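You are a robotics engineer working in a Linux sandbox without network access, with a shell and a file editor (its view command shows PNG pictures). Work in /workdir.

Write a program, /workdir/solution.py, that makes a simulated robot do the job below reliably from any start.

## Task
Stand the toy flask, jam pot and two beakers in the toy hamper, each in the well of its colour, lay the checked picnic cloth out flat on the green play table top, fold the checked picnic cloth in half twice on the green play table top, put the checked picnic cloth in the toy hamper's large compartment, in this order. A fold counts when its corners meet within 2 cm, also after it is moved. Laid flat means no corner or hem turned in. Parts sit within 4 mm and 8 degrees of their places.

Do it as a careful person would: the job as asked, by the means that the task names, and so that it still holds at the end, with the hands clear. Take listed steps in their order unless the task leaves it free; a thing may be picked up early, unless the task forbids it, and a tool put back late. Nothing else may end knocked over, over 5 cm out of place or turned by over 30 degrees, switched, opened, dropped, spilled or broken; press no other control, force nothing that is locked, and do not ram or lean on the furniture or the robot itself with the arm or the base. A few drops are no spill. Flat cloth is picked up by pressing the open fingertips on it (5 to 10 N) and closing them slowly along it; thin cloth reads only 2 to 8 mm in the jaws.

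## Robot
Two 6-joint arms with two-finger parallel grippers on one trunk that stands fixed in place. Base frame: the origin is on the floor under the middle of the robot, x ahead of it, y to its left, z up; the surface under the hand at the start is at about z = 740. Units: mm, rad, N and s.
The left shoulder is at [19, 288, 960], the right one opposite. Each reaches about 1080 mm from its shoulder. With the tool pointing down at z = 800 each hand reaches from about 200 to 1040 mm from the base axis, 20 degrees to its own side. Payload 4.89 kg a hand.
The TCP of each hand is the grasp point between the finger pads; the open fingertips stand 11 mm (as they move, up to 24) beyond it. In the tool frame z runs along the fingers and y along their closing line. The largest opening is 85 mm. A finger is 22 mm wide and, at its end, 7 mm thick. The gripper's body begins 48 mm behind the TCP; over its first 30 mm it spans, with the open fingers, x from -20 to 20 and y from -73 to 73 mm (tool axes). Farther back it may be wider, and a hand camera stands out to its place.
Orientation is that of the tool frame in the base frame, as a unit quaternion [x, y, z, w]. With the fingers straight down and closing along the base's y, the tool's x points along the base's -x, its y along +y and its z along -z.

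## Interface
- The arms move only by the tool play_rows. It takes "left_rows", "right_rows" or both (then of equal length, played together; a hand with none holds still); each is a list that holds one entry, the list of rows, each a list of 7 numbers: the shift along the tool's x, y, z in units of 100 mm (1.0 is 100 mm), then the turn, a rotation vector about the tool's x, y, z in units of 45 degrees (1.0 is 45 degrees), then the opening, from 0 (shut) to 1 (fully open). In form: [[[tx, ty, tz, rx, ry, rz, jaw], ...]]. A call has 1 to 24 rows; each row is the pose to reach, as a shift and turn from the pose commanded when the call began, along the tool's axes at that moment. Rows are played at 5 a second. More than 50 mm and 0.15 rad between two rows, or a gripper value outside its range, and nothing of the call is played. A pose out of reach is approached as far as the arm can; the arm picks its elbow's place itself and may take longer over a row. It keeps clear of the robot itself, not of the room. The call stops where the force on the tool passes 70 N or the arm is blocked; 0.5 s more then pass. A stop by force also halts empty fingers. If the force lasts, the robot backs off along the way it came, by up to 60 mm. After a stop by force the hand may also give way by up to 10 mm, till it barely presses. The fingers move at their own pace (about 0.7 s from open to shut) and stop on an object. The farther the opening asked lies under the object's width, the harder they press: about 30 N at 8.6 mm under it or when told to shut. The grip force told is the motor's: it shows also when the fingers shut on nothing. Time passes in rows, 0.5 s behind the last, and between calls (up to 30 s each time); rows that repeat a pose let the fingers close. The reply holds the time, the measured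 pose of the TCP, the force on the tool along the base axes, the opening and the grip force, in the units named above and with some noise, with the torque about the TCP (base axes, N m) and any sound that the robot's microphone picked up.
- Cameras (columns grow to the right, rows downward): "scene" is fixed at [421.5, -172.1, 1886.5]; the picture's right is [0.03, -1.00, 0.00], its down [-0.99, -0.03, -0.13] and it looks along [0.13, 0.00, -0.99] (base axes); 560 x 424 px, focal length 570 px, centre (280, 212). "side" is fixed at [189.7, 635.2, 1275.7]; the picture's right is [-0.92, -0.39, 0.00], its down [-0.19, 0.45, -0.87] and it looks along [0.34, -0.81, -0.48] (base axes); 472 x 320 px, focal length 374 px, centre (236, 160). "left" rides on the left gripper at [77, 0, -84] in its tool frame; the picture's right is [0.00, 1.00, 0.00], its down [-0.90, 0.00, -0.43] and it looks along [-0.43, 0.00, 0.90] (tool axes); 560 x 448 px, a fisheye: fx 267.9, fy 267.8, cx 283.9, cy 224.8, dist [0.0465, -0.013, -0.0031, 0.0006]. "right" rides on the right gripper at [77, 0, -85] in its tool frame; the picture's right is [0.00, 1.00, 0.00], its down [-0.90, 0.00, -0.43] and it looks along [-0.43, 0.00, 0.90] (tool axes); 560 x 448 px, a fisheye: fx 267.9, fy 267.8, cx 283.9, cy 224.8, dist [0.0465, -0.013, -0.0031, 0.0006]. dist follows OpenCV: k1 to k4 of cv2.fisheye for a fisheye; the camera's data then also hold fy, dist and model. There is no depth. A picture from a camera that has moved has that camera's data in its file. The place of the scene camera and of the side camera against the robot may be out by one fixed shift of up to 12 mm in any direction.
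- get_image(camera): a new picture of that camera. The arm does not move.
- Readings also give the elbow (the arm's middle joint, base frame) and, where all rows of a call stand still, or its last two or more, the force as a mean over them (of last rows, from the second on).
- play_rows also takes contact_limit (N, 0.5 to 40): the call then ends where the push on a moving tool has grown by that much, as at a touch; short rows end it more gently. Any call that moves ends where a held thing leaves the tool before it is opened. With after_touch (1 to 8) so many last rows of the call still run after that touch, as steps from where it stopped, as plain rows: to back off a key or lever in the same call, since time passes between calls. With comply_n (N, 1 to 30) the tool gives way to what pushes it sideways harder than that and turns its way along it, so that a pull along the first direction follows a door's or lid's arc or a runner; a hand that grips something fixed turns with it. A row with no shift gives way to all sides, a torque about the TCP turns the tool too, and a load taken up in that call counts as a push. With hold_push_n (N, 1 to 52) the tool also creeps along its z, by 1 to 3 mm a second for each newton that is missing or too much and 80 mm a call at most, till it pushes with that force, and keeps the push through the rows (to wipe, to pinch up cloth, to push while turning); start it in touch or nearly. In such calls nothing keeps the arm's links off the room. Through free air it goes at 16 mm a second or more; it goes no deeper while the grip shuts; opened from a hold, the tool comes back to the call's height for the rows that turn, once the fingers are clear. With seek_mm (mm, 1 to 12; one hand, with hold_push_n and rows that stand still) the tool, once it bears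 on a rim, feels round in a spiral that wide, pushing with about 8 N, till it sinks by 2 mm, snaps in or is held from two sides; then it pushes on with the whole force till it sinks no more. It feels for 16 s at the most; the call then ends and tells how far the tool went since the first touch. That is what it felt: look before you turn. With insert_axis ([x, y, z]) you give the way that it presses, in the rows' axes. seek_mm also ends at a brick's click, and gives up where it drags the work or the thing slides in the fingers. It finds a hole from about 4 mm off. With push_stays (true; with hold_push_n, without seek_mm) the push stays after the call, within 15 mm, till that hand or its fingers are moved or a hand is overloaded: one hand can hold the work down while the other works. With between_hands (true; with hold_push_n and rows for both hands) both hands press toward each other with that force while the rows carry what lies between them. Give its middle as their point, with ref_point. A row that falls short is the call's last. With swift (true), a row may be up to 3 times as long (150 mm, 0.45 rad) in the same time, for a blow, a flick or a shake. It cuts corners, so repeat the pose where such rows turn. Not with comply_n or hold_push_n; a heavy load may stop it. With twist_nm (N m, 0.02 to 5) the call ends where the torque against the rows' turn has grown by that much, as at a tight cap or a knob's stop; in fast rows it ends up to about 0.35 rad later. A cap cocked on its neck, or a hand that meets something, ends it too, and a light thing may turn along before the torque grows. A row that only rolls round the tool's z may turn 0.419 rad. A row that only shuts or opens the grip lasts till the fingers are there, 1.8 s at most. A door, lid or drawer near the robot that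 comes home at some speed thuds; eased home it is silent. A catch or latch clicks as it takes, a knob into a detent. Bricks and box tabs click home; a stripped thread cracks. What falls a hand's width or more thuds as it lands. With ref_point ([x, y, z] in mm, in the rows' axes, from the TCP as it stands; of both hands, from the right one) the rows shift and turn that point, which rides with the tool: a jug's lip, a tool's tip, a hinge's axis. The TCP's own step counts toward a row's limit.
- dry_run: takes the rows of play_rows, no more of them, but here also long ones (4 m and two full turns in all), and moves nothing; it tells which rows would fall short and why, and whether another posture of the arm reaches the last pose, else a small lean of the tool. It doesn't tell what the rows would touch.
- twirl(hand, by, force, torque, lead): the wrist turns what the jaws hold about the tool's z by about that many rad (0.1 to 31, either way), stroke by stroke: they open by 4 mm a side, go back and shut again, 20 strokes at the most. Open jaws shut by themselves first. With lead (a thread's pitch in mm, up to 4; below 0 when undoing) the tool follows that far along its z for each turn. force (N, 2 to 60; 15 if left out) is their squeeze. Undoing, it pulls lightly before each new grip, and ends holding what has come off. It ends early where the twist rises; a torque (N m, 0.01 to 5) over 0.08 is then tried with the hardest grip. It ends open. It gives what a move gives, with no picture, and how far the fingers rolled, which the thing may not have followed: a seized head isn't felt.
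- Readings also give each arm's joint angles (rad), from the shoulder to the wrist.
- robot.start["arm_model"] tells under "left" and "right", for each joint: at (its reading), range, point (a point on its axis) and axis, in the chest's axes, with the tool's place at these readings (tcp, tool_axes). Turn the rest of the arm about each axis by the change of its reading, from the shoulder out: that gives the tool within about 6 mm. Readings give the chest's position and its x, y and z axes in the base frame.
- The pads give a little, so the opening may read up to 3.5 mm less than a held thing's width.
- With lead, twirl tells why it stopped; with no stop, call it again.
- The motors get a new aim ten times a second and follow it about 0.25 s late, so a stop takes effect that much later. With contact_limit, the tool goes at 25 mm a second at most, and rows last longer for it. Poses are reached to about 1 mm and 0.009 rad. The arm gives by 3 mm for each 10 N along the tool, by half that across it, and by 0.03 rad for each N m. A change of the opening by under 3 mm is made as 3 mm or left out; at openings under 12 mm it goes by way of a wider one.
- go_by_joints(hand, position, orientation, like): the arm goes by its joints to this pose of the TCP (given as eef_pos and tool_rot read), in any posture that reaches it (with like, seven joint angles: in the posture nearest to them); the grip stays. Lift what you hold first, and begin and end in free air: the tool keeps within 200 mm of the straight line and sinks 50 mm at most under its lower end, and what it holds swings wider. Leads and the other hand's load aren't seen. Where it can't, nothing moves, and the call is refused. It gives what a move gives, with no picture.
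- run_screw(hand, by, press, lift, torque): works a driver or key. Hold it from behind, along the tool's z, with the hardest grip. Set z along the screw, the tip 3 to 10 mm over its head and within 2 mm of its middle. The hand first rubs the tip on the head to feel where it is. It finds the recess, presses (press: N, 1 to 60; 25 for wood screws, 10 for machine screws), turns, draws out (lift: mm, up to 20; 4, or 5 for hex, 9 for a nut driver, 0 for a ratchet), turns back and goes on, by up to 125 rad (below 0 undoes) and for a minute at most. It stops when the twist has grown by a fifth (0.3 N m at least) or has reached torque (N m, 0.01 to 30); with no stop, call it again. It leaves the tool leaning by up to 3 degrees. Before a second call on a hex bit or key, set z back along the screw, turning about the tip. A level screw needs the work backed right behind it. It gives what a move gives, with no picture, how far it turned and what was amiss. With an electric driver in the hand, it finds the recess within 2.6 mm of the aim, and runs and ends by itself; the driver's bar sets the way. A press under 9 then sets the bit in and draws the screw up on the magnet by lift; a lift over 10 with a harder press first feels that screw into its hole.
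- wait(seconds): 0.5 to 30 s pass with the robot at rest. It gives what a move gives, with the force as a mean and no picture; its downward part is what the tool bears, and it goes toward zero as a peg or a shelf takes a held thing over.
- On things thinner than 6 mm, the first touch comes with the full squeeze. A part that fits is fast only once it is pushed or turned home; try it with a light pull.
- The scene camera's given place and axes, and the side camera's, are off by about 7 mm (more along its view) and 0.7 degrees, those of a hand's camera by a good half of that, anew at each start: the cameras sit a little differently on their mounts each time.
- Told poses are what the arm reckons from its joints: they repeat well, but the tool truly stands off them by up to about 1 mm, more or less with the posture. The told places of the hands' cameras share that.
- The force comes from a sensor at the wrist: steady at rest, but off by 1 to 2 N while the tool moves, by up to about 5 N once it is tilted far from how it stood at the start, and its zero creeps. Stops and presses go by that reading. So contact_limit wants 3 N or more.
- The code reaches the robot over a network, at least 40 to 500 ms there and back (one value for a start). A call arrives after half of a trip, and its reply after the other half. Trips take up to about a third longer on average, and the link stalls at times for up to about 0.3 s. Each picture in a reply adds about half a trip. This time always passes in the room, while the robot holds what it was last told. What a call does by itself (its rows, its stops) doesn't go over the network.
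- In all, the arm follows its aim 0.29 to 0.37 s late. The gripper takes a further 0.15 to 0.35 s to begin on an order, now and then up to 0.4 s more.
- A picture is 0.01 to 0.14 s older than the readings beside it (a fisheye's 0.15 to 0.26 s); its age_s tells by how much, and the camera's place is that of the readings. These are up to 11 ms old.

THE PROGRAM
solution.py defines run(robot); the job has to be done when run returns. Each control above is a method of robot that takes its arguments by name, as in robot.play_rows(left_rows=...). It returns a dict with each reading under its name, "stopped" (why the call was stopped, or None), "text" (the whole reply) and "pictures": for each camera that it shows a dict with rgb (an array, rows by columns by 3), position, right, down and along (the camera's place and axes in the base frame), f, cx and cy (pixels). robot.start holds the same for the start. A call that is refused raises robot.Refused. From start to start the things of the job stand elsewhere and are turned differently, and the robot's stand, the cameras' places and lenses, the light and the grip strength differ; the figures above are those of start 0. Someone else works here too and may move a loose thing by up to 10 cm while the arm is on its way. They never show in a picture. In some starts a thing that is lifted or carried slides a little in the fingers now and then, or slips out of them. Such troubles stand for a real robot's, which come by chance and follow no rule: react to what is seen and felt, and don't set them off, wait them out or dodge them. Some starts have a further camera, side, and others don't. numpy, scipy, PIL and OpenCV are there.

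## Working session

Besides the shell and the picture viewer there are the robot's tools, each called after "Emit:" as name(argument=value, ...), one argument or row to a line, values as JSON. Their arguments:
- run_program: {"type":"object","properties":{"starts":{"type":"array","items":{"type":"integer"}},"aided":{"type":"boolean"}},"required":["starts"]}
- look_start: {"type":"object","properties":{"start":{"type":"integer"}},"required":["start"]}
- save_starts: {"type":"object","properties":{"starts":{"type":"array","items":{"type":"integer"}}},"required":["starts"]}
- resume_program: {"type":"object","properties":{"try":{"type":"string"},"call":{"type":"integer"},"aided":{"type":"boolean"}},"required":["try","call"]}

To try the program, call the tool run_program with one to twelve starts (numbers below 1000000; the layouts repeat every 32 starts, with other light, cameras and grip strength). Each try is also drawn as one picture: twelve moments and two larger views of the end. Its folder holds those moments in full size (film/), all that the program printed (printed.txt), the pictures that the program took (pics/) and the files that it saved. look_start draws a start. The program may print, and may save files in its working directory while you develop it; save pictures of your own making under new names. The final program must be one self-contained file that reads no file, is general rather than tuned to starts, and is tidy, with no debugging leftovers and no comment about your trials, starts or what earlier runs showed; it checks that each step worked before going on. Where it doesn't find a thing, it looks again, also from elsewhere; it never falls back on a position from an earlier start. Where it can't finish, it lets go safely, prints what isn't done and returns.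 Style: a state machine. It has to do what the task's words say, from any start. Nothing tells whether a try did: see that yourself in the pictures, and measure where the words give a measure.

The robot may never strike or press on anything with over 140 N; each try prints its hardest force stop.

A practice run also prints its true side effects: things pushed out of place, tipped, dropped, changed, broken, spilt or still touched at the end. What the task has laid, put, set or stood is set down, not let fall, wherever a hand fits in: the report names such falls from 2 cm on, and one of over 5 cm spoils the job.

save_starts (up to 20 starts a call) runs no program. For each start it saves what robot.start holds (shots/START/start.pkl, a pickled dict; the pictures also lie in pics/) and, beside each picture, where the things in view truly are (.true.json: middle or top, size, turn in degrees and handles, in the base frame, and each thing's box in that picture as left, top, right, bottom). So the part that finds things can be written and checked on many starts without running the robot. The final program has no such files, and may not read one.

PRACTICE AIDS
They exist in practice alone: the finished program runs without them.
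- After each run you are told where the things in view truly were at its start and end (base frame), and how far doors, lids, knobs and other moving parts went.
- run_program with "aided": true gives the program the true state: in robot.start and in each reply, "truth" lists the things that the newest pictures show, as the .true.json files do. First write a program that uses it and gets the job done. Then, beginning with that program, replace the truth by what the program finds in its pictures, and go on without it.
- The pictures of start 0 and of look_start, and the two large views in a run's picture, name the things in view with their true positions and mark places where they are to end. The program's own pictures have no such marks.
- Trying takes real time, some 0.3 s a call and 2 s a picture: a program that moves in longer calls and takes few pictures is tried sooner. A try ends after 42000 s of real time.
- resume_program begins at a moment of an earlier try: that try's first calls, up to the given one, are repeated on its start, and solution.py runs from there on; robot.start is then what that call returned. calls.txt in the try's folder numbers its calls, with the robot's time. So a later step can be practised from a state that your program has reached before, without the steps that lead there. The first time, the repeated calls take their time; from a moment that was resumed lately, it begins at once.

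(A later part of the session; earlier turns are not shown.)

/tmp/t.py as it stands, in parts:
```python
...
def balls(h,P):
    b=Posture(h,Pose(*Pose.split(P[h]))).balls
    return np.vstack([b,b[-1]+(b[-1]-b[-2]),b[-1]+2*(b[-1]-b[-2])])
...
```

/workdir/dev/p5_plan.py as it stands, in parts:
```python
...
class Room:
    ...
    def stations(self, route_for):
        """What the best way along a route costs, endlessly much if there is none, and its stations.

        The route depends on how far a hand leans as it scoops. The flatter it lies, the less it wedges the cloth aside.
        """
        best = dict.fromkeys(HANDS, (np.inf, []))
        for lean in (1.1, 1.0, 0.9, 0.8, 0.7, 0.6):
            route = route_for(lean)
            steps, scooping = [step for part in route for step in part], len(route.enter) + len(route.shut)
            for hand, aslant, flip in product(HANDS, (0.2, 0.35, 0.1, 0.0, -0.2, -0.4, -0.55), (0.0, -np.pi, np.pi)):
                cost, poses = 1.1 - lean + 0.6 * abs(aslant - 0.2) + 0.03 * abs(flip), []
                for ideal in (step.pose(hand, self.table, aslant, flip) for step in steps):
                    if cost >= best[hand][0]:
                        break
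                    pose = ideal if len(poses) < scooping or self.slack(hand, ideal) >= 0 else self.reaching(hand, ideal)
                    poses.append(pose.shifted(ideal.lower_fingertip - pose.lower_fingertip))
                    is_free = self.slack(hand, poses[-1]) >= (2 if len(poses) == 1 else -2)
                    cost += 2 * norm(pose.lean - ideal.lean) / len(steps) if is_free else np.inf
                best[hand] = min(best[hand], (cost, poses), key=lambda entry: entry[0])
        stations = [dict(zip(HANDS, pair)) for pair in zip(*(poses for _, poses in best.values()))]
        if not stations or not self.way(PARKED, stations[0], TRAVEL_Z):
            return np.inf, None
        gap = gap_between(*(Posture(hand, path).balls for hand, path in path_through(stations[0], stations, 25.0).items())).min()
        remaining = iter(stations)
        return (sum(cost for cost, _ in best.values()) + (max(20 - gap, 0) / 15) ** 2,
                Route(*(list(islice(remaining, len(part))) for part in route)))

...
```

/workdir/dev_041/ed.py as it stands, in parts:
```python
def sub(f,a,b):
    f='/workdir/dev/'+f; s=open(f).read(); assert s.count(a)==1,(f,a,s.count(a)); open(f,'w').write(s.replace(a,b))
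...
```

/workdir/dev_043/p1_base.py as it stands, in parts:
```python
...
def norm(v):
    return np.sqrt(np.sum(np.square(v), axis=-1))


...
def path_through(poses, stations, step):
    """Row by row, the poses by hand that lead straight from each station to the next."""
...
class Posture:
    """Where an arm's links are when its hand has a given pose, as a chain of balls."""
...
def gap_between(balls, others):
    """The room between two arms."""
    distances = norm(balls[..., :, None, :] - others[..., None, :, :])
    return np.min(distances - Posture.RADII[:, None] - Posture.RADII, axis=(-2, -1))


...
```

```bash
cd /workdir/dev; sed -n 470,890p p6_job.py; cat hook.py
```

```text
    def is_true_hem(self, corners):
        return corners[1].sureness > 0.5 or self.cloth.share > 0.75

    def is_taut_hem(self, corners):
        """Two corners have no slack between them if they are a side's length apart, or nearly so on smoothed cloth."""
        least = 0.87 if self.cloth.share > 0.85 else 0.97
        return norm(corners[0].point - corners[1].point) > least * CLOTH_SIDE and corners[1].sureness > 0.5

    def is_wide(self, cloth):
        """Small ripples spoil the folds, so at first the outline has to hold the whole area of the cloth."""
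        return cloth.share > 1.005 - 0.015 * ramp(self.visits[State.LAY_FLAT], 8, 20)

    def is_flat(self, cloth):
        """The outline is the whole square out to its corners, and no stripe is missing along any side."""
        return (self.is_wide(cloth) and cloth.unevenness < 15 and not self.turned_corners(cloth) and np.all(np.abs(cloth.sides - CLOTH_SIDE) < 11)
                and all(cloth.stripes_along(side)[1][-1] > CLOTH_SIDE - 1 for side in range(4)))

    def turned_corners(self, cloth, least=9.5):
        """The corners of the outline's box that the cloth falls short of by that much."""
        return [corner for corner in cloth.box if -cloth.depth(corner) > least]

    def choices(self, cloth, stuck):
        """Corners to take, singly or in pairs with the truer one first, each choice with how much it promises.

        Hung by one corner, a heap comes down as a kite with its side corners tucked under. Hung by its apex and a
        shoulder, the kite comes down with a whole hem showing, and hung by the ends of that hem it comes down flat.
        """
        doubled = cloth.share < 0.6 and cloth.unevenness < 26
        for corner in cloth.corners:
            yield 0.15 + 0.6 * corner.sureness + norm(corner.point - cloth.centre) / 600 - 0.8 * ramp(cloth.share, 0.4, 0.5), (corner,)
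        if stuck or doubled:
            return
        length, shoulders = cloth.shoulders()
        for apex, shoulder, width in shoulders:
            yield ramp(length / CLOTH_SIDE, 1.0, 1.17) * (1.3 + width / 200), (apex, shoulder)
        for pair in permutations(cloth.corners, 2):
            other, surer = sorted(pair, key=lambda corner: corner.sureness)
            span = norm(surer.point - other.point) / CLOTH_SIDE
            if 0.55 < span < 1.1:
                trust = 1.0 + surer.sureness + 0.8 * other.sureness + 0.5 * ramp(span, 0.93, 0.99)
                yield cloth.hem_between(*pair) * ramp(span, 0.35, 0.9) * trust, (surer, other)

    def drawbacks(self, corners):
        """What speaks against a choice: it has just been made, or it holds corners that are turned in.

        The table's edge combs out only the hem that trails, so the hems of a spread cloth take turns at that.
        """
        spread = self.cloth.share > 0.8
        repeats = sum(len(points) == len(corners) and all(norm(points - corner.point).min() < 45 + 25 * spread for corner in corners)
                      for points in self.tried)
        turned = sum(norm(corner.point - point) < 45 for corner, point in product(corners, self.turned_corners(self.cloth)))
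        return 1.1 * repeats + 0.5 * turned if spread else 0.6 * repeats

    def spreading_plans(self, cloth, corners):
        room, origin = self.room, np.mean([corner.point for corner in corners], axis=0)
        if len(corners) == 1:
            start, hold = Frame(origin, bearing(-corners[0].sides.sum(axis=0))), CORNER_HOLD
        else:
            line = corners[0].point - corners[1].point
            start = Frame(origin, bearing(left_of(line) * (1 if left_of(line) @ (origin - cloth.centre) > 0 else -1)))
            span = max(norm(line), CLOTH_SIDE)
            hold = hem_hold(span, 0.0, start.local(corners[0].point)[1], self.is_true_hem(corners))
            if not self.is_taut_hem(corners):
                hold = hold._replace(widen=span - norm(line), dip=0.0)
        for order in permutations(corners):
            sites = {hand: corner_sites(cloth, corner, room.hamper, start.yaw, len(corners) == 2)
                     for hand, corner in zip((RIGHT, LEFT), order)}
            plan = room.plan_on_table(room.grips(sites, CORNER_PINCH), start, hold)
            if plan:
                yield plan

    def shake(self, hands, lead):
        """Shakes the hanging cloth, well above the toys, so that its bunches fall open."""
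        poses = self.arms.poses(hands)
        for rise, way in product((90, 40), (-1, 1)):
            low, high = ({hand: self.room.reaching(hand, pose.shifted(shift)) for hand, pose in poses.items()}
                         for shift in (rise * UP, at(way * 70 * heading(lead), rise + 80)))
            if self.room.is_clear(self.arms.poses(), [low, high]):
                SNAP(self, "unshaken")  #DBG
                self.carry([low], 38)
                self.carry([high, high, low, low] * 3 + [high, low] * 3 + [low] * 2, 130, swift=True)
                self.carry([poses], 20)
                SNAP(self, "shaken")  #DBG
                return

    def stretch(self, plan, corners):
        """Draws the hands apart till the held edge is taut, which tells its length, and plans anew how to lay it."""
        arms, room, poses = self.arms, self.room, self.arms.poses()
        line = poses[LEFT].tip - poses[RIGHT].tip
        for span, left_part in product(CLOTH_SIDE * np.array([1.16, 1.05, 0.95, 0.85]), (0.5, 0.2, 0.8)):
            wider = unit(line) * max(span - norm(line), 0)
            apart = {hand: room.reaching(hand, poses[hand].shifted(wider * part))
                     for hand, part in zip(HANDS, (left_part, left_part - 1))}
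            if room.is_clear(poses, [apart]):
                break
        else:
            raise Trouble("there is no room to stretch the cloth")
        closer = {hand: pose.shifted(-SIDE[hand] * 8 * unit(line)) for hand, pose in poses.items()}
        if room.is_clear(poses, [closer]):
            arms.move(closer)
        taut = arms.move(apart, step=4, contact_limit=3.5)
        poses = arms.poses()
        line, middle = poses[LEFT].tip - poses[RIGHT].tip, (poses[LEFT].tip + poses[RIGHT].tip) / 2
        print("stretched", taut, int(norm(line)), int(span), [arms.width(hand) for hand in HANDS]); SNAP(self, "taut")  #DBG
        if len(self.holding()) < 2 or not taut and norm(line) > 1.1 * CLOTH_SIDE:
            raise Trouble("the hands do not hold one edge of the cloth")
        arms.move({hand: pose.shifted(-SIDE[hand] * 4 * unit(line)) for hand, pose in poses.items()})
        grips = {hand: Grip(arms.pose(hand), grip.outward + plan.swing) for hand, grip in plan.grips.items()}
        start = Frame(middle[:2] + 20 * heading(plan.goal.yaw), plan.goal.yaw)
        span = norm(line) + sum(10 + 3 * grip.draw for grip in plan.grips.values())
        surer_side = left_of(heading(plan.goal.yaw - plan.swing)) @ (corners[0].point - corners[1].point)
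        hold = hem_hold(span, 0.0, surer_side, self.is_true_hem(corners))._replace(lead=plan.goal.yaw, keenness=0.25)
        if better := room.plan_on_table([grips], start, hold):
            self.carry(better.carry, 30)
            return better
        excess = max(norm(plan.lay[0][LEFT].tip - plan.lay[0][RIGHT].tip) - norm(line) + 8, 0)
        lay = [shifted(station, {hand: -SIDE[hand] * excess / 2 * unit(line) for hand in HANDS}) for station in plan.lay]
        if not room.is_clear(arms.poses(), lay):
            raise Trouble("there is no room to lay the cloth")
        return plan._replace(lay=lay)

    def flaws(self):
        """The sides of a spread cloth that are yet to be drawn taut, each as its two ends and a shift for the whole.

        Ridges shorten a side. A hem at the table's edge is drawn in by the opposite side.
        """
        cloth, table = self.cloth, self.room.table
        if cloth.share < 0.78 or cloth.unevenness > 32:
            return []
        ends = np.stack([cloth.tips, np.roll(cloth.tips, -1, axis=0)], axis=1)
        lengths = np.clip(norm(ends[:, 1] - ends[:, 0]), cloth.sides - 4, cloth.sides)
        flaws = [(ends[side], np.zeros(2)) for side in np.argsort(lengths) if lengths[side] < CLOTH_SIDE - (9 if self.is_wide(cloth) else 4)]
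        if table.local(cloth.outline)[:, 0].min() < 4 - TABLE_HALF[0]:
            flaws.insert(0, (ends[table.local(ends.mean(axis=1))[:, 0].argmax()], 30 * heading(table.yaw)))
        pulls = 2 if cloth.share > 0.9 else 1
        return [flaw for flaw in flaws if sum(norm(flaw[0].mean(axis=0) - place) < 80 for place in self.smoothed) < pulls]

    def curls(self):
        """The corners of a spread cloth that fall short and are yet to be swept out."""
        if self.cloth.share < 0.92 or self.cloth.unevenness > 32:
            return []
        return [corner for corner in self.turned_corners(self.cloth, 6.0)
                if all(norm(corner - place) > 80 for place in self.uncurled)]

    def flattening_step(self):
        if self.flaws():
            return State.SMOOTH
        if self.curls():
            return State.UNCURL
        self.cloth_steps_done = int(self.is_flat(self.cloth))
        return State.FOLD_ONCE if self.cloth_steps_done else State.LAY_FLAT

    def smooth(self):
        """Presses a fingertip on each end of a side, or else of a line farther in, and draws the two apart."""
        (one, other), shift = self.flaws()[0]
        cloth, middle, along = self.cloth, (one + other) / 2, unit(other - one)
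        self.smoothed.append(middle)
        for inset in (16, 40, 70, 100):
            line = middle + inset * unit(cloth.centre - middle) + np.arange(-170, 171)[:, None] * along
            line = line[[cloth.depth(point) > 0 for point in line]]
            stroke = max(CLOTH_SIDE + 8 - len(line), 8) / 2 * along
            if found := self.strokes(line[[9, -10]], (shift - stroke, shift + stroke)):
                poses, apart = found
                self.reach_cloth(poses)
                self.arms.move(*[poses] * 6, apart, step=3, hold=1, hold_push_n=5)
                print("pulled", [TID(p) for p in (one, other)], int(norm(other - one)), inset, int(norm(shift)), [(round(self.arms.pose(h).tip[2] - 740, 1), round(float(norm(poses[h].lean)), 1)) for h in HANDS])  #DBG
                self.lift(HANDS, 40, 0.0)
                return State.SEE_CLOTH
        return self.flattening_step()

    def uncurl(self):
        """Sweeps a fingertip out to a corner, just above the cloth, which turns a curl over, and presses that flat."""
        corner = self.curls()[0]
        self.uncurled.append(corner)
        outward = unit(corner - self.cloth.centre)
        found = self.strokes([corner - 58 * outward], [52 * outward])
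        if not found:
            return self.flattening_step()
        above, ends = found
        self.reach_cloth(above)
        low, ends = (shifted(station, dict.fromkeys(HANDS, -3.5 * UP)) for station in (above, ends))
        self.arms.move(low, {}, ends, step=5, hold=1)
        if self.room.table.beyond(TABLE_HALF, corner) < 0:
            self.arms.move(ends, hold=6, hold_push_n=5)
        print("swept", TID(corner - 8 * outward), int(-self.cloth.depth(corner)), [(round(self.arms.pose(h).tip[2] - 740, 1), round(float(norm(ends[h].lean)), 1)) for h in ends])  #DBG
        self.lift(ends, 40, 0.0)
        return State.SEE_CLOTH

    def strokes(self, spots, shifts):
        """Poses of shut fingertips just above one or two spots of the cloth and their poses after the shifts, or None."""
        room, line = self.room, bearing(spots[1] - spots[0] if len(spots) == 2 else shifts[0])
        sites = [[Site(at(spot, TABLE_Z + 8), line + skew, 0.2 * abs(skew)) for skew in (0, -0.8, 0.8, 1.57)] for spot in spots]
        ways = [grips for hands in permutations(HANDS, len(spots)) for grips in room.grips(dict(zip(hands, sites)), 0.0)]
        for poses in map(poses_of, sorted(ways, key=lambda grips: sum(grip.cost for grip in grips.values()))):
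            ends = {hand: room.reaching(hand, poses[hand].shifted(at(shift, 0))) for hand, shift in zip(poses, shifts)}
            if room.is_clear({**PARKED, **poses}, [ends]) and room.way(self.arms.poses(), poses, TRAVEL_Z):
                return poses, ends
        return None

    # ------------------------------------------------------------------------------------ folding and packing

    def fold_once(self):
        """Lifts the cloth by a ridge along one of its middle lines, so that its halves hang together, and lays it."""
        plans = []
        for left, right in zip(self.cloth.middles, np.roll(self.cloth.middles, 2, axis=0)):
            start, inward = Frame((left + right) / 2, bearing(left_of(right - left))), 15 * unit(right - left)
            sites = [[Site(at(spot, TABLE_Z + 8), start.yaw, 0.0)] for spot in (left + inward, right - inward)]
            ways = [way for order in permutations(sites) for way in self.room.grips(dict(zip(HANDS, order)), FOLD_PINCH)]
            plans.append(self.room.plan_on_table(ways, start, FOLD_HOLD))
        plan = min(filter(None, plans), key=lambda plan: plan.cost, default=None)
        if plan is None:
            return State.LAY_FLAT
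        print("plan cost %.1f swing %.1f lead %d" % (plan.cost, plan.swing, np.degrees(plan.goal.yaw)), plan.goal.origin, "end leans", [round(float(norm(p.lean)), 1) for p in plan.lay[-1].values()])  #DBG
        self.pinch(plan.grips, 8, upright=True)
        self.carry(plan.carry[:1], 22)
        self.carry(plan.carry[1:], 22)
        self.folds_begun, self.cloth_place = 1, plan.goal.world((-CLOTH_SIDE / 4, 0))
        self.arms.move(*plan.lay, step=21)
        self.lift(HANDS, 35, 30.0)
        return State.SEE_CLOTH

    def is_folded(self, cloth, folds):
        """Layers that lie askew on each other make the outline larger than its share of the cloth's sides."""
        parts = np.roll([1.0, 0.5, 1.0, 0.5], cloth.sides.argmax()) if folds == 1 else 0.5
        excess = cloth.sides / parts - CLOTH_SIDE
        overhangs = self.room.table.beyond(TABLE_HALF, cloth.box).max() > 0
        return (cloth.unevenness < (24 if overhangs else 18) and excess.max() < (24 if folds == 1 else 34)
                and excess.min() > (-90 if overhangs else -28 if folds == 1 else -46))

    def is_neat(self, cloth, folds):
        """A fresh fold is held to a closer outline, and may not bulge as it does where a layer has been left behind."""
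        bulge = cloth.bulge(self.look_beside(), 2 if folds == 1 else 40)
        print("neat", folds, round(float(bulge), 1))  #DBG
        if folds == 1:
            return bulge < 12.5 and cloth.unevenness < 14
        return bulge < 8.5 and cloth.unevenness < 12 and cloth.sides.max() < 159.5

    @property
    def overhang(self):
        """How far the end that is taken next may stand out over the table's edge without drooping much."""
        return FOLD_OVERHANG if self.cloth_steps_done == 3 else OPEN_END_OVERHANG

    def cloth_frame(self):
        """The frame in the middle of the folded cloth, with x away from the end that is taken next, and its half size."""
        box = self.cloth.box
        halves = side_middles(box) - box.mean(axis=0)
        ahead = np.argmax((self.cloth_steps_done == 2) * norm(halves) + 0.1 * halves @ heading(self.room.table.yaw))
        return Frame(box.mean(axis=0), bearing(halves[ahead])), norm(halves[[ahead, ahead - 1]])

    def next_route(self, strip):
        """The cost and the stations of the next step for cloth that lies so, and how far it is drawn in on the way."""
        room = self.room
        if self.cloth_steps_done == 3:
            place = Frame(room.table.local(room.compartment.origin), room.hamper.yaw - room.table.yaw)
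            return *room.stations(partial(strip.packing, place)), 0
        for drawn in (0, 50, 95):
            cost, route = room.stations(partial(strip.folding, drawn))
            if cost < 1.5:
                break
        return cost + drawn / 250, route, drawn

    def strip(self):
        """The folded cloth in the table's frame. An overhanging end doesn't show well, so it goes by the earlier lengths."""
        seen = Strip.of(self.room.table.local(self.cloth.box))
        if self.lengths is None or seen.overhang.max() < -3:
            return seen
        return seen._replace(near=seen.far + unit(seen.near - seen.far) * self.lengths[:, None])

    def is_lined_up(self):
        """The cloth lies square to the near edge with its end close by, at a place that suits the next step."""
        strip = self.strip()
        short = (self.overhang - strip.overhang.mean(), 0)
        print("edge", self.room.table.world((-250, 0)), "overhang", strip.overhang, self.lengths)  #DBG
        return (abs(self.cloth_frame()[0].yaw - self.room.table.yaw) < 0.12 and short[0] < 50
                and strip.overhang.max() < (-3 if self.lengths is None else self.overhang + 4.5)
                and self.next_route(strip._replace(near=strip.near - short, far=strip.far - short))[0] < 2)

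    def slide(self):
        """Lines the folded cloth up with the near edge; once it is, pushes its end out as far as it bears itself."""
        room, strip = self.room, self.strip()
        start, half = self.cloth_frame()
        if self.is_lined_up():
            self.lengths = norm(strip.far - strip.near)
            start = start._replace(yaw=room.table.yaw + bearing(left_of(strip.near[1] - strip.near[0])))
            places = [room.table.local(start.origin) - (self.overhang - self.overrun - strip.overhang.mean(), 0)]
        else:
            if self.lengths is not None:
                self.overrun = float(np.clip(strip.overhang.mean() - self.overhang, 0, 3))
            self.lengths = None
            corners = (half + (0, 4)) * list(product((-1, 1), repeat=2)) + (half[0] - self.overhang - TABLE_HALF[0], 0)
            costs = {y: self.next_route(Strip.of(corners + (0, y)))[0] for y in (0, -20, 15, 30, 45, -40, -70, -110)}
            places = [(half[0] + 12 - TABLE_HALF[0], y) for y in sorted(costs, key=lambda y: costs[y] + abs(y) / 300)
                      if costs[y] < 2]
        stations, place = self.sliding_plan(start, half[0] - 50 if self.cloth_steps_done == 2 else 0, places)
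        print("slide", np.array(place), start.origin - room.table.world(place), round(float(start.yaw), 2), [" ".join("%d" % round(10 * norm(s[h].lean)) for s in stations) for h in stations[0]])  #DBG
        self.reach_cloth({hand: pose.shifted(2 * UP) for hand, pose in stations[0].items()})
        self.arms.move(*[stations[0]] * 5, *stations, step=14 if self.lengths is None else 7, hold=1, hold_push_n=7)
        self.cloth_place = room.table.world((half[0] - TABLE_HALF[0], place[1]))
        self.lift(stations[0], 30, 65.0)
        return State.SEE_CLOTH

    def sliding_plan(self, start, spread, places):
        """The stations of the best slide to one of the places, and that place; with no spread one hand does it."""
        room, plans = self.room, []
        for place, beside in product(places, (0, 35) if spread else (0,)):
            spots, goal = list({(-spread, beside), (spread, beside)}), Frame(room.table.world(place), room.table.yaw)
            for yaw in (start.yaw, start.yaw - 2 * np.pi * np.sign(start.yaw) / len(spots)):
                plans += [(*way, place) for way in room.slides(spots, start._replace(yaw=yaw), goal)]
            if any(cost < 1.5 for cost, *_ in plans):
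                break
        if not plans:
            raise Trouble("the cloth is out of the hands' reach")
        return min(plans, key=lambda plan: plan[0])[1:]

    def scoop(self, route):
        """Takes the overhanging end by its side edges, close to the table; on a miss the hands go back the way they came."""
        arms, ahead = self.arms, at(heading(self.room.table.yaw), 0)
        above, back, close, *low = route.enter
        print("slant", [(round(float(norm(p.lean)), 1), round(float(np.arcsin(unit(p.lean) @ ahead[:2])), 2), round(float(p.yaw), 1)) for p in above.values()])  #DBG
        self.reach_cloth(above)
        if arms.move(back, step=6, contact_limit=5):
            arms.move(above, step=8)
            raise Trouble("a finger has come down on the table's edge")
        shifts = {hand: self.feel_edge(hand, close[hand], ahead) for hand in HANDS}
        beside, under, *shut = (shifted(station, shifts) for station in (*low, *route.shut))
        arms.move(beside, under, step=6)
        PICS(self, "under")  #DBG
        self.lengths = None
        arms.move(*shut, hold=2)
        PICS(self, "shut")  #DBG
        if min(map(arms.width, HANDS)) < (1.4 if self.cloth_steps_done == 2 else 2.5):
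            with suppress(Trouble):
                arms.move(*shut[::-1], under)
            arms.move(under, beside, back, above, step=8)
            raise Trouble("the jaws have missed a layer of the cloth")

    def feel_edge(self, hand, pose, ahead):
        """The shift that puts the hand's lower finger as close to the table's edge as the pose means it to be."""
        gap = GRIP_OFF_EDGE - FINGER_HALF_WIDTH
        touched = self.arms.move({hand: pose.shifted((gap + 11) * ahead)}, step=1.2, hold=1, contact_limit=4)
        reached = (self.arms.pose(hand).tip - pose.tip) @ ahead
        print("felt", hand, touched, "x %.1f off %.1f" % (self.arms.pose(hand).tip[0] + 11, reached - gap), self.arms.readings[hand + "_contact_force"])  #DBG
        shift = np.clip(reached - gap - 0.5, -6, 8) * touched * ahead
        self.arms.move({hand: pose.shifted(shift)})
        return shift

    def release(self, leave, hands):
        leave = [{hand: station[hand] for hand in hands} for station in leave]
        with suppress(Trouble):
            self.arms.move(leave[0], hold=2)
        self.arms.move(leave[1], {}, {}, *leave[2:], step=8)

    def fold_twice(self):
        """Turns the near end over onto the far one, looking halfway where the far corners have slid to.

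        A finger that is drawn out would drag the cloth along, so the other hand holds or pins it meanwhile.
        """
        table, strip = self.room.table, self.strip()
        _, route, drawn = self.next_route(strip)
        self.scoop(route)
        self.carry(route.lift, 15)
        expected = -drawn * heading(table.yaw)
        shifts = dict(zip(HANDS, at(self.cloth.slid(self.arms.look(), table.world(strip.far), expected) - expected, 0)))
        print("up", drawn, TS())  #DBG
        self.folds_begun = 2
        self.cloth_place = table.world(strip.far.mean(axis=0) - (drawn + CLOTH_SIDE / 4, 0))
        land, leave = ([shifted(station, shifts) for station in part] for part in (route.land, route.leave))
        self.carry(land, 15)
        PICS(self, "down")  #DBG
        self.release(leave, [LEFT])
        PICS(self, "half")  #DBG
        above, close, pressing = ({LEFT: land[-1][LEFT].shifted(at(rotated((-14, -14), table.yaw), rise))} for rise in (35, 5, -13))
        self.arms.move(above, close, step=14)
        self.arms.move(pressing, step=2.5, contact_limit=4)
        print("pin", round(self.arms.pose(LEFT).tip[2] - 740, 1), self.arms.readings["left_contact_force"])  #DBG
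        self.release(leave, [RIGHT])
        self.arms.move(above, step=14)
        return State.SEE_CLOTH

    def pack(self):
        """Lifts the cloth by its last fold, which leaves the corners undisturbed, and lays it in the hamper."""
        self.see_hamper()
        cost, route, _ = self.next_route(self.strip())
        if np.isinf(cost):
            raise Trouble("there is no free way into the hamper")
        self.scoop(route)
        self.carry(route.lift[:1] * 3 + route.lift[1:-1], 16)
        self.carry(route.lift[-1:] * 2, 22)
        self.cloth_place = self.room.compartment.origin
        self.carry(route.land, 15)
        PICS(self, "down")  #DBG
        self.release(route.leave, HANDS)
        return State.CHECK

    def see_hamper(self):
        for _ in range(3):
            view = self.look_at(at(self.room.hamper.origin, HAMPER_FLOOR_Z), 300)
            if not self.follow_hamper(view):
                break
        return view

    def check(self):
        room, view = self.room, self.see_hamper()
        room.stood = [toy for toy in TOYS if room.in_well(toy).likeness(view, view.colour(toy.colour)) > 0.35]
        cloth = Cloth(view, room.table, room.hamper, HAMPER_FLOOR_Z + 6)
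        print("END", TS(), [round(room.in_well(toy).likeness(view, view.colour(toy.colour)), 2) for toy in TOYS], *(("share %.2f" % cloth.share, cloth.sides.round(), "unev %.1f" % cloth.unevenness, room.compartment.local(cloth.centre)) if cloth.seen else ()))  #DBG
        if len(room.stood) < len(TOYS):
            return State.STAND_TOYS
        inside = cloth.seen and room.compartment.beyond(COMPARTMENT_HALF, cloth.outline).max() < 8
        if inside and self.is_folded(cloth, 2) and cloth.bulge(self.look_beside(), 40) < 10:
            self.cloth_steps_done = 4
            return State.DONE
        self.folds_begun = 0
        return State.SEE_CLOTH


def run(robot):
    job = Job(robot)
    job.work()
    if job.steps_left():
        print("Not done: " + "; ".join(step.value for step in job.steps_left()) + ".")


import time, builtins, traceback, pickle
np.set_printoptions(precision=1, suppress=True, linewidth=250, legacy="1.25")
class Spy:
    n = 0; t = 0; truth = {}; t0 = time.time(); shots = []
    def __init__(s, robot):
        s.r = robot; s.start = robot.start; s.Refused = robot.Refused; s.see(robot.start)
    def see(s, rep):
        Spy.t = rep.get("time_s", Spy.t)
        b = [t for t in rep.get("truth", []) if t["name"] == "toy beaker"]
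        for t in rep.get("truth", []): Spy.truth[t["name"]] = t
        if b: Spy.truth["beakers"] = b
    def __getattr__(s, name):
        def call(**kw):
            rep = getattr(s.r, name)(**kw); Spy.n += 1; s.see(rep)
            extra = [l[:110] for l in rep["text"].split("\n") if l and not l.startswith(("left_", "right_", "time_s", "chest", "left joints", "right joints", "stops so far", "hardest press")) and "as was asked" not in l]
            if extra and name != "get_image": print("  !", rep.get("left_width"), rep.get("right_width"), extra)
            if name == "get_image":
                Spy.shots.append(dict(n=Spy.n, cam=kw["camera"], truth=rep.get("truth")))
            return rep
        return call
def print(*a):
    with open("log.txt", "a") as f: builtins.print(f"[{Spy.n} p{len(Spy.shots)-1} {Spy.t:.0f}s]", *a, file=f)
def TC():
    t = Spy.truth.get("checked picnic cloth")
    return np.array(t["own_corners"]) if t else None
def TS():
    t = Spy.truth.get("checked picnic cloth")
    return " ".join("%d,%d,%d" % (c[0], c[1], c[2] - 740) for c in t["own_corners"]) + f" open {t['lies_open']} top {t['top_z']-740:.0f}" if t else ""
def TID(p):
    c = TC()
    if c is None: return "?"
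    d = norm(c[:, :2] - p); return int(d.argmin()) if d.min() < 20 else "-"
def SNAP(job, tag):
    if Spy.truth:
        job.arms.look("side" if "side" in job.arms.robot.start.get("pictures", {}) else "scene"); print(" ", tag, TS())
def PICS(job, tag):
    if Spy.truth:
        for h in HANDS: job.arms.look(h)
    print(" ", tag, [job.arms.width(h) for h in HANDS], TS())
run_plain = run
def run(robot):
    try: run_plain(Spy(robot))
    except Exception: print("CRASH", traceback.format_exc()[-900:]); builtins.print("CRASH")
    print("real", int(time.time() - Spy.t0))
    pickle.dump(dict(shots=Spy.shots, keep=KEEP), open("shots.pkl", "wb"))
KEEP = {}
```

```bash
cd /workdir/dev; cat p1_base.py; cat fe2.py
```

```text
"""Packs the toy hamper: four toys into their wells, then the picnic cloth, laid flat and folded twice.

The cloth is always handled in one way: a ridge is pinched up, lifted till the cloth hangs, and drawn down a
slope so that the cloth settles behind it. Held at two neighbouring corners it comes down flat; held on its
middle line it comes down folded in half.

Lengths are in mm and angles in rad. Hands are aimed by their tip, the point between the ends of the shut fingers.
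"""
from collections import Counter, namedtuple
from contextlib import suppress
from enum import Enum
from functools import cached_property, partial
from itertools import combinations, islice, permutations, product

import cv2
import numpy as np
from scipy.ndimage import gaussian_filter1d
from scipy.optimize import least_squares
from scipy.spatial.transform import Rotation

LEFT, RIGHT = HANDS = ("left", "right")
SIDE = {LEFT: 1.0, RIGHT: -1.0}
UP = np.array([0.0, 0.0, 1.0])
LEVEL_AXES = np.eye(3)[:2]

# The robot
TIP = 24.0
FULL_OPENING = 85.0
FINGER_HALF_WIDTH = 11.0
ARM_GIVE = 0.33
ARM_BASE = {LEFT: np.array([60.0, 420.0, 960.0]), RIGHT: np.array([60.0, -420.0, 960.0])}
UPPER_ARM, FOREARM, WRIST_LINK, WRIST_OFFSET, WRIST_TO_TIP = 425.0, 392.0, 100.0, 134.0, 266.0
SHORTEST_STRETCH, LONGEST_STRETCH = 200.0, 810.0
WIDEST_ROLL = 2.9
CHEST_HALF = np.array([160.0, 520.0])
CAMERA_MOUNT = np.array([77.0, 0.0, -84.0 - TIP])

# The table, which stands in a corner of the room, with a deeper one to its left
TABLE_Z = 740.0
TABLE_HALF = np.array([250.0, 410.0])
GAP_TO_BACK_WALL, GAP_TO_SIDE_WALL, GAP_TO_SILL, SILL_Z = 5.0, 25.0, -15.0, 855.0
NEIGHBOUR_CORNER = np.array([-355.0, 408.0])
TRAVEL_Z = TABLE_Z + 105

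# The hamper, in its own frame
HAMPER_HALF = np.array([130.0, 100.0])
HAMPER_FLOOR_Z, WELL_RIM_Z, HAMPER_RIM_Z = TABLE_Z + 4, TABLE_Z + 18, TABLE_Z + 30
WELL_ROW_X, WELL_RADIUS = -97.0, 18.5
COMPARTMENT, COMPARTMENT_HALF = np.array([31.0, 0.0]), np.array([94.0, 96.0])
HAMPER_WALLS = [((x, 0), (2, 100)) for x in (-128, -65, 128)] + [((0, y), (130, 2)) for y in (-98, 98)]

# The cloth
CLOTH_SIDE, CHECK_PERIOD = 290.0, 19.7
FOLD_PINCH, CORNER_PINCH, CORNER_INSET = 34.0, 46.0, 35.0
OPEN_END_OVERHANG, FOLD_OVERHANG, GRIP_OFF_EDGE = 18.5, 27.0, 12.5


class Trouble(Exception):
    """A step did not go as planned; the state machine looks again and goes on from what it sees."""


# ---------------------------------------------------------------------------------------- geometry

def norm(v):
    return np.sqrt(np.sum(np.square(v), axis=-1))


def unit(v):
    v = np.asarray(v, float)
    return v / np.maximum(norm(v), 1e-9)[..., None]


def at(point, z):
    """The point, or the points, put at height z."""
    x, y = np.moveaxis(np.asarray(point, float)[..., :2], -1, 0)
    return np.stack(np.broadcast_arrays(x, y, z), axis=-1)


def heading(angle):
    return np.stack([np.cos(angle), np.sin(angle)], axis=-1)


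def bearing(v):
    return np.arctan2(v[..., 1], v[..., 0])


def left_of(v):
    return np.stack([-v[..., 1], v[..., 0]], axis=-1)


def wrap(angle):
    return (angle + np.pi) % (2 * np.pi) - np.pi


def ramp(value, low, high):
    return np.clip((value - low) / (high - low), 0.0, 1.0)


def turn(vector):
    """The matrix, or the matrices, of the rotation vector."""
    vector = np.array(vector, float)
    return Rotation.from_rotvec(vector.reshape(-1, 3)).as_matrix().reshape(vector.shape + (3,))


def spaced(polygon, spacing, measured=None):
    """Points at even steps round the polygon; the steps may be measured on another picture of it."""
    measured = polygon if measured is None else measured
    lengths = np.concatenate([[0.0], np.cumsum(norm(np.roll(measured, -1, axis=0) - measured))])
    steps = np.arange(0.0, lengths[-1], spacing)
    return np.column_stack([np.interp(steps, lengths, [*column, column[0]]) for column in np.transpose(polygon)])


def side_middles(polygon):
    return (polygon + np.roll(polygon, -1, axis=0)) / 2


class Frame(namedtuple("Frame", "origin yaw")):
    """Level axes with x along the heading yaw and y to the left of it."""

    def world(self, local):
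        local, ahead = np.asarray(local, float), heading(self.yaw)
        return self.origin + local[..., :1] * ahead + local[..., 1:2] * left_of(ahead)

    def local(self, world):
        offset, ahead = np.asarray(world, float)[..., :2] - self.origin, heading(self.yaw)
        return np.stack([offset @ ahead, offset @ left_of(ahead)], axis=-1)

    def beyond(self, half, world):
        """How far the points lie outside the rectangle of that half size; below zero inside it."""
        return np.max(np.abs(self.local(world)) - half, axis=-1)


def rotated(v, angle):
    return Frame(np.zeros(2), angle).world(v)


# ---------------------------------------------------------------------------------------- the arms

class Pose:
    """A hand's pose and opening, or an array of them.

    With no lean the fingers point down and close across the heading yaw. The lean is a level vector: the way
    that the fingers are swung and the angle of that swing.
    """

    def __init__(self, tip, yaw, lean=(0.0, 0.0), opening=FULL_OPENING):
        columns = [*np.moveaxis(np.asarray(tip, float), -1, 0), yaw, *np.moveaxis(np.asarray(lean), -1, 0), opening]
        self.numbers = np.stack(np.broadcast_arrays(*columns), axis=-1)
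        self.tip, self.yaw, self.lean, self.opening = self.split(self.numbers)

    @staticmethod
    def split(numbers):
        return numbers[..., :3], numbers[..., 3], numbers[..., 4:6], numbers[..., 6]

    def __getitem__(self, index):
        return Pose(*self.split(self.numbers[index]))

    def but(self, **changes):
        return Pose(**{"tip": self.tip, "yaw": self.yaw, "lean": self.lean, "opening": self.opening, **changes})

    def shifted(self, shift):
        return self.but(tip=self.tip + shift)

    @cached_property
    def rot(self):
        ahead = heading(self.yaw)
        upright = np.stack([at(-ahead, 0.0), at(left_of(ahead), 0.0), at(0 * ahead, -1.0)], axis=-1)
        return turn(at(-left_of(self.lean), 0.0)) @ upright

    @property
    def lower_fingertip(self):
        drawn_back = 13 * (self.opening / FULL_OPENING) ** 2
        return self.tip + self.rot @ (0.0, -np.sign(self.rot[2, 1]) * self.opening / 2, -drawn_back)


PARKED = {LEFT: Pose((500, 440, 980), -0.6), RIGHT: Pose((520, -370, 1000), 0.3)}


def shifted(station, shifts):
    return {hand: pose.shifted(shifts[hand]) for hand, pose in station.items()}


def path_through(poses, stations, step):
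    """Row by row, the poses by hand that lead straight from each station to the next."""
    rows = {hand: [] for hand in poses}
    for station in stations:
        goals = {hand: station.get(hand, pose) for hand, pose in poses.items()}
        shift, swing, lean, _ = Pose.split(np.array([goals[hand].numbers - poses[hand].numbers for hand in poses]))
        count = int(np.ceil(max(1.0, *(norm(shift) / step), *((np.abs(swing) + norm(lean)) / 0.13))))
        for hand, goal in goals.items():
            rows[hand].append(np.linspace(poses[hand].but(opening=goal.opening).numbers, goal.numbers, count + 1)[1:])
        poses = goals
    return {hand: Pose(*Pose.split(np.vstack(rows[hand]))) for hand in poses}


class Posture:
    """Where an arm's links are when its hand has a given pose, as a chain of balls."""

    # Finger balls: distance behind the tip, offset when shut, and offset for each mm of opening
    FINGERS = ((14, 3, 0.5), (58, 22, 0.35), (87, 42, 0.12))
    RADII = np.array([13, 13, 18, 18, 23, 23, 24, 25, 40, 42, 46, 52, 50, 52, 50, 56, 48, 46, 50, 66,
                      100, 80, 80, 75, 105], float)
    FINGERTIPS, HAND, HAND_AND_WRIST = 4, 11, 16

    def __init__(self, hand, pose):
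        base, tip = ARM_BASE[hand], pose.tip
        across, closing, along = np.moveaxis(pose.rot, -1, 0)
        centre = tip - WRIST_TO_TIP * along
        distance = np.maximum(norm((centre - base)[..., :2]), WRIST_OFFSET + 1)
        angle = bearing(centre - base) + SIDE[hand] * np.arcsin(WRIST_OFFSET / distance)
        out, inward = at(heading(angle), 0.0), at(-SIDE[hand] * left_of(heading(angle)), 0.0)

        def raised(line):
            return unit(UP * np.sum(line * out, axis=-1, keepdims=True) - out * line[..., 2:])

        link = raised(along)
        second = centre - WRIST_LINK * link
        first = second - WRIST_OFFSET * inward
        stretch, line = norm(first - base), unit(first - base)
        reach = np.minimum((UPPER_ARM ** 2 - FOREARM ** 2 + stretch ** 2) / (2 * stretch), UPPER_ARM)[..., None]
        elbow = base + reach * line + np.sqrt(UPPER_ARM ** 2 - reach ** 2) * raised(line)
        roll = np.arctan2(np.sum(link * closing, axis=-1), -np.sum(link * across, axis=-1))
        roll = angle - pose.yaw + wrap(roll - angle + pose.yaw)
        self.slack = np.min([stretch - SHORTEST_STRETCH, LONGEST_STRETCH - stretch, 100 * (WIDEST_ROLL - np.abs(roll)),
                             300 * (0.92 - np.abs(np.sum(along * inward, axis=-1)))], axis=0)
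        self.balls = np.stack([
            *(tip - back * along + way * (shut + gain * pose.opening[..., None]) * closing
              for back, shut, gain in self.FINGERS for way in (1, -1)),
            tip + pose.rot @ CAMERA_MOUNT, tip + 50 * across - 138 * along,
            *(tip - back * along for back in (112, 160, 210)),
            centre, (centre + second) / 2, second, (first + second) / 2, first,
            *(first + (elbow - first) * part for part in (0.25, 0.5, 0.75, 1.0)),
            *(elbow + WRIST_OFFSET * inward + (base - elbow) * part for part in (0.0, 0.25, 0.5, 0.75, 1.0)),
        ], axis=-2)


def gap_between(balls, others):
    """The room between two arms."""
    distances = norm(balls[..., :, None, :] - others[..., None, :, :])
    return np.min(distances - Posture.RADII[:, None] - Posture.RADII, axis=(-2, -1))


class Arms:
    """The robot's controls in terms of poses in the base frame."""

    ROWS_IN_A_CALL = 24

    def __init__(self, robot):
        self.robot = robot
        self.readings = dict(robot.start)
        self.asked = {hand: min(self.width(hand), FULL_OPENING) for hand in HANDS}
        self.mount_error = np.zeros(6)

    def rot(self, hand):
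        return Rotation.from_quat(self.readings[hand + "_tool_rot"]).as_matrix()

    def tcp(self, hand):
        return np.array(self.readings[hand + "_eef_pos"], float)

    def width(self, hand):
        return float(self.readings[hand + "_width"])

    def pose(self, hand):
        rot, joints = self.rot(hand), self.readings[hand + "_joint angles"]
        lean = unit(rot[:2, 2]) * np.arccos(np.clip(-rot[2, 2], -1, 1))
        yaw, rough_yaw = bearing(-turn(at(left_of(lean), 0.0)) @ rot[:, 0]), SIDE[hand] * (joints[-1] - joints[0])
        return Pose(self.tcp(hand) + TIP * rot[:, 2], rough_yaw + wrap(yaw - rough_yaw), lean, self.asked[hand])

    def poses(self, hands=HANDS):
        return {hand: self.pose(hand) for hand in hands}

    def look(self, camera=RIGHT):
        picture = self.robot.get_image(camera=camera)["pictures"][camera]
        return View(picture, self.mount_error if camera == RIGHT else np.zeros(6))

    def move(self, *stations, step=42.0, hold=0, **options):
        """Goes through the stations, each a Pose by hand, and stays for so many rows; tells of a touch."""
        poses = self.poses([hand for hand in HANDS if any(hand in station for station in stations)])
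        path = path_through(poses, [*stations, *[{}] * hold], step)
        for first in range(0, len(next(iter(path.values())).tip), self.ROWS_IN_A_CALL):
            if first and "hold_push_n" in options:
                path = {hand: rows.shifted((self.pose(hand).tip - rows.tip[first - 1]) * UP) for hand, rows in path.items()}
            if self.play({hand: rows[first:first + self.ROWS_IN_A_CALL] for hand, rows in path.items()}, options):
                return True
        return False

    def play(self, path, options):
        try:
            reply = self.robot.play_rows(**{hand + "_rows": [self.rows(hand, path[hand])] for hand in path}, **options)
        except self.robot.Refused as refusal:
            raise Trouble(f"a move was refused: {refusal}") from refusal
        self.readings.update(reply)
        self.asked.update({hand: float(rows.opening[-1]) for hand, rows in path.items()})
        why = reply["stopped"]
        if why and "contact_limit" in options and "as was asked" in why:
            return True
        if why:
            raise Trouble(why)
        for hand, rows in path.items():
            off = norm(self.pose(hand).tip - rows.tip[-1]) + 150 * np.linalg.norm(self.rot(hand) - rows.rot[-1])
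            if off > 14 and "hold_push_n" not in options:
                raise Trouble(f"the {hand} hand fell short of its pose")
        return False

    def rows(self, hand, poses):
        rot = self.rot(hand)
        shifts = (poses.tip - TIP * poses.rot[..., 2] - self.tcp(hand)) @ rot
        turns = Rotation.from_matrix(rot.T @ poses.rot).as_rotvec()
        return np.column_stack([shifts / 100, turns / (np.pi / 4), poses.opening / FULL_OPENING]).round(5).tolist()
import time
exec(''.join(open(f).read() for f in('p1_base.py','p2_vision.py','p3_toys.py','p4_cloth.py','p5_plan.py','p6_job.py')))
for hx,hy in ((500,-117),(500,83),(600,-17),(600,83),(650,-167),(650,33),(700,-17),(750,33),(800,83),(850,33)):
    h=Frame(np.array([hx,hy],float),0.); T=Frame(h.origin+[75,-268],0.); job=Job.__new__(Job); job.room=R=Room(T,h); R.stood=list(TOYS); print(hx,hy)
    for job.cloth_steps_done,half in((2,np.array([149,74.])),(3,np.array([74,74.]))):
        row=[]; t0=time.time()
        for y in (45,20,0,-40,-80,-120,-150):
            c=half*list(product((-1,1),repeat=2))+(half[0]-job.overhang-250,y); cost,route,drawn=job.next_route(Strip.of(c))
            row.append('%d:'%y+('%.1f'%cost+'d'*(drawn>0)+' '.join('(%.1f %.1f)'%(norm(p.lean),np.arcsin(unit(p.lean)[0])) for p in route.enter[0].values()).replace('0.','.').replace(') (',',') if np.isfinite(cost) else '-'))
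        print('  ',' '.join(row),'%.0fs'%(time.time()-t0))
```

```bash
cd /workdir/dev; cat ed.py; cat > ed10.py <<'EOF'
from ed import *
sub('p5_plan.py','''        gap = gap_between(*(Posture(hand, path).balls for hand, path in path_through(stations[0], stations, 25.0).items())).min()
''','''        paths = path_through(stations[0], stations, 25.0)
        gap = gap_between(*(Posture(hand, path).balls for hand, path in paths.items()), Posture.FINGERTIPS).min()
''')
sub('p1_base.py','''def gap_between(balls, others):
    """The room between two arms."""
    distances = norm(balls[..., :, None, :] - others[..., None, :, :])
    return np.min(distances - Posture.RADII[:, None] - Posture.RADII, axis=(-2, -1))
''','''def gap_between(balls, others, first=0):
    """The room between two arms, from that ball on."""
    distances = norm(balls[..., first:, None, :] - others[..., None, first:, :])
    return np.min(distances - Posture.RADII[first:, None] - Posture.RADII[first:], axis=(-2, -1))
''')
EOF
python3 ed10.py; time python3 fe2.py
```

```text
def sub(f,a,b):
    f='/workdir/dev/'+f; s=open(f).read(); assert s.count(a)==1,(f,a,s.count(a)); open(f,'w').write(s.replace(a,b))
def cut(f,a,b,new):
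    f='/workdir/dev/'+f; s=open(f).read(); assert s.count(a)==1,(f,a,s.count(a)); i=s.index(a); j=s.index(b,i+1) if b else len(s); open(f,'w').write(s[:i]+new+s[j:])
500 -117
   45:0.7(.7 .2,1.1 .2) 20:0.7(.6 .2,1.1 .2) 0:0.7(.6 .2,1.1 .2) -40:- -80:- -120:- -150:- 15s
   45:0.5(.6 .2,1.1 .2) 20:1.1(.6 .2,1.1 .2) 0:- -40:- -80:- -120:- -150:- 4s
500 83
   45:1.4(.7 .1,.8 -.4) 20:1.3(.8 .1,.8 -.4) 0:1.1(.9 .1,.8 -.4) -40:1.3(.7 .2,.8 -.4) -80:2.0d(.7 .2,.8 -.4) -120:2.4d(.7 .2,.6 -.6) -150:- 9s
   45:1.0(.8 .1,.8 -.4) 20:1.0(.8 .1,.8 -.4) 0:1.0(.8 .2,.8 -.4) -40:1.1(.7 .2,.8 -.4) -80:1.1(.7 .2,.8 -.4) -120:1.4(.7 .2,.6 -.6) -150:- 3s
600 -17
   45:0.7(.7 .1,1.1 .2) 20:0.5(.9 .3,1.1 .2) 0:0.4(.9 .2,1.1 .2) -40:0.6(.9 .3,1.1 .3) -80:1.0(.9 .3,.9 .3) -120:1.2(.8 .2,.8 .2) -150:1.4(.8 .2,.6 .2) 6s
   45:0.2(.9 .2,1.1 .2) 20:0.2(.9 .2,1.1 .2) 0:0.2(.9 .2,1.1 .2) -40:0.4(.9 .3,1.1 .3) -80:0.6(.9 .3,.9 .3) -120:0.7(.8 .2,.8 .2) -150:0.9(.8 .2,.7 .3) 2s
600 83
   45:1.0(.7 .1,.9 .1) 20:0.8(.9 .3,.9 .1) 0:0.7(.9 .2,.9 .1) -40:0.7(.9 .2,.9 .2) -80:1.0(.9 .2,.8 .2) -120:1.3(.9 .2,.6 .2) -150:- 6s
   45:0.6(.9 .2,.8 .1) 20:0.6(.9 .2,.8 .1) 0:0.6(.9 .2,.8 .1) -40:0.4(.9 .2,.9 .2) -80:0.6(.9 .2,.8 .2) -120:0.8(.9 .2,.6 .2) -150:- 2s
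650 -167
   45:0.9d(.7 .0,1.1 .2) 20:1.1d(.7 .1,1.1 .2) 0:0.6(.9 .3,1.1 .2) -40:1.0d(.8 .3,1.1 .3) -80:1.7d(.7 .2,.9 .3) -120:- -150:- 22s
   45:0.2(.9 .2,1.1 .2) 20:0.3(.9 .3,1.1 .2) 0:0.3(.9 .3,1.1 .2) -40:0.5(.8 .3,1.1 .3) -80:0.7(.7 .2,.9 .3) -120:0.7(.7 .2,.8 .2) -150:0.9(.7 .2,.7 .2) 2s
650 33
   45:0.8(.7 .0,1.1 .2) 20:0.6(.8 .1,1.1 .2) 0:0.4(.9 .2,1.1 .2) -40:0.6(.9 .2,1.1 .3) -80:0.9(.9 .2,.9 .3) -120:1.3(.9 .2,.6 .2) -150:1.9d(.9 .3,.6 .3) 7s
   45:0.2(.9 .2,1.1 .2) 20:0.2(.9 .2,1.1 .2) 0:0.2(.9 .2,1.1 .2) -40:0.3(.9 .2,1.1 .3) -80:0.5(.9 .2,.9 .3) -120:0.8(.9 .2,.7 .3) -150:1.0(.8 .2,.6 .3) 2s
700 -17
   45:0.7(.7 .0,1.1 .2) 20:0.8d(.8 .1,1.1 .2) 0:0.4(.9 .1,1.1 .2) -40:0.6(.9 .2,1.1 .3) -80:1.0(.9 .2,.9 .3) -120:1.5d(.9 .2,.7 .3) -150:1.9d(.8 .2,.6 .3) 12s
   45:0.2(.9 .2,1.1 .2) 20:0.2(.9 .2,1.1 .2) 0:0.2(.9 .2,1.1 .2) -40:0.3(.9 .2,1.1 .3) -80:0.5(.9 .2,.9 .3) -120:0.8(.9 .2,.7 .3) -150:1.0(.8 .2,.6 .3) 2s
750 33
   45:1.0d(.7 .0,1.1 .2) 20:0.9d(.8 .0,1.0 .2) 0:0.7(.8 .0,1.0 .2) -40:0.8(.9 .2,.9 .2) -80:1.3(.9 .2,.8 .3) -120:- -150:- 15s
   45:0.2(.9 .2,1.1 .2) 20:0.3(.9 .2,1.0 .2) 0:0.3(.9 .2,1.0 .2) -40:0.4(.9 .2,.9 .2) -80:0.7(.9 .2,.8 .3) -120:- -150:- 2s
800 83
   45:1.4d(.7 .0,1.0 .3) 20:1.3d(.8 .0,.9 .1) 0:1.0(.9 .3,.9 .1) -40:1.0(.9 .2,.8 .2) -80:1.3(1.0 .2,.6 .2) -120:- -150:- 18s
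   45:0.4(.9 .2,1.0 .3) 20:0.5(.9 .2,.9 .3) 0:0.5(.9 .2,.8 .2) -40:0.6(.9 .2,.8 .2) -80:0.7(1.0 .2,.6 .2) -120:- -150:- 2s
850 33
   45:- 20:- 0:1.1d(.9 .3,.9 .2) -40:1.3d(.9 .2,.8 .2) -80:- -120:- -150:- 36s
   45:0.3(.9 .2,1.1 .3) 20:0.4(.9 .2,.9 .2) 0:0.4(.9 .2,.9 .2) -40:0.6(.9 .2,.8 .2) -80:0.7(1.0 .2,.6 .2) -120:- -150:- 2s
real	2m49.597s
user	2m40.965s
sys	0m0.274s
```

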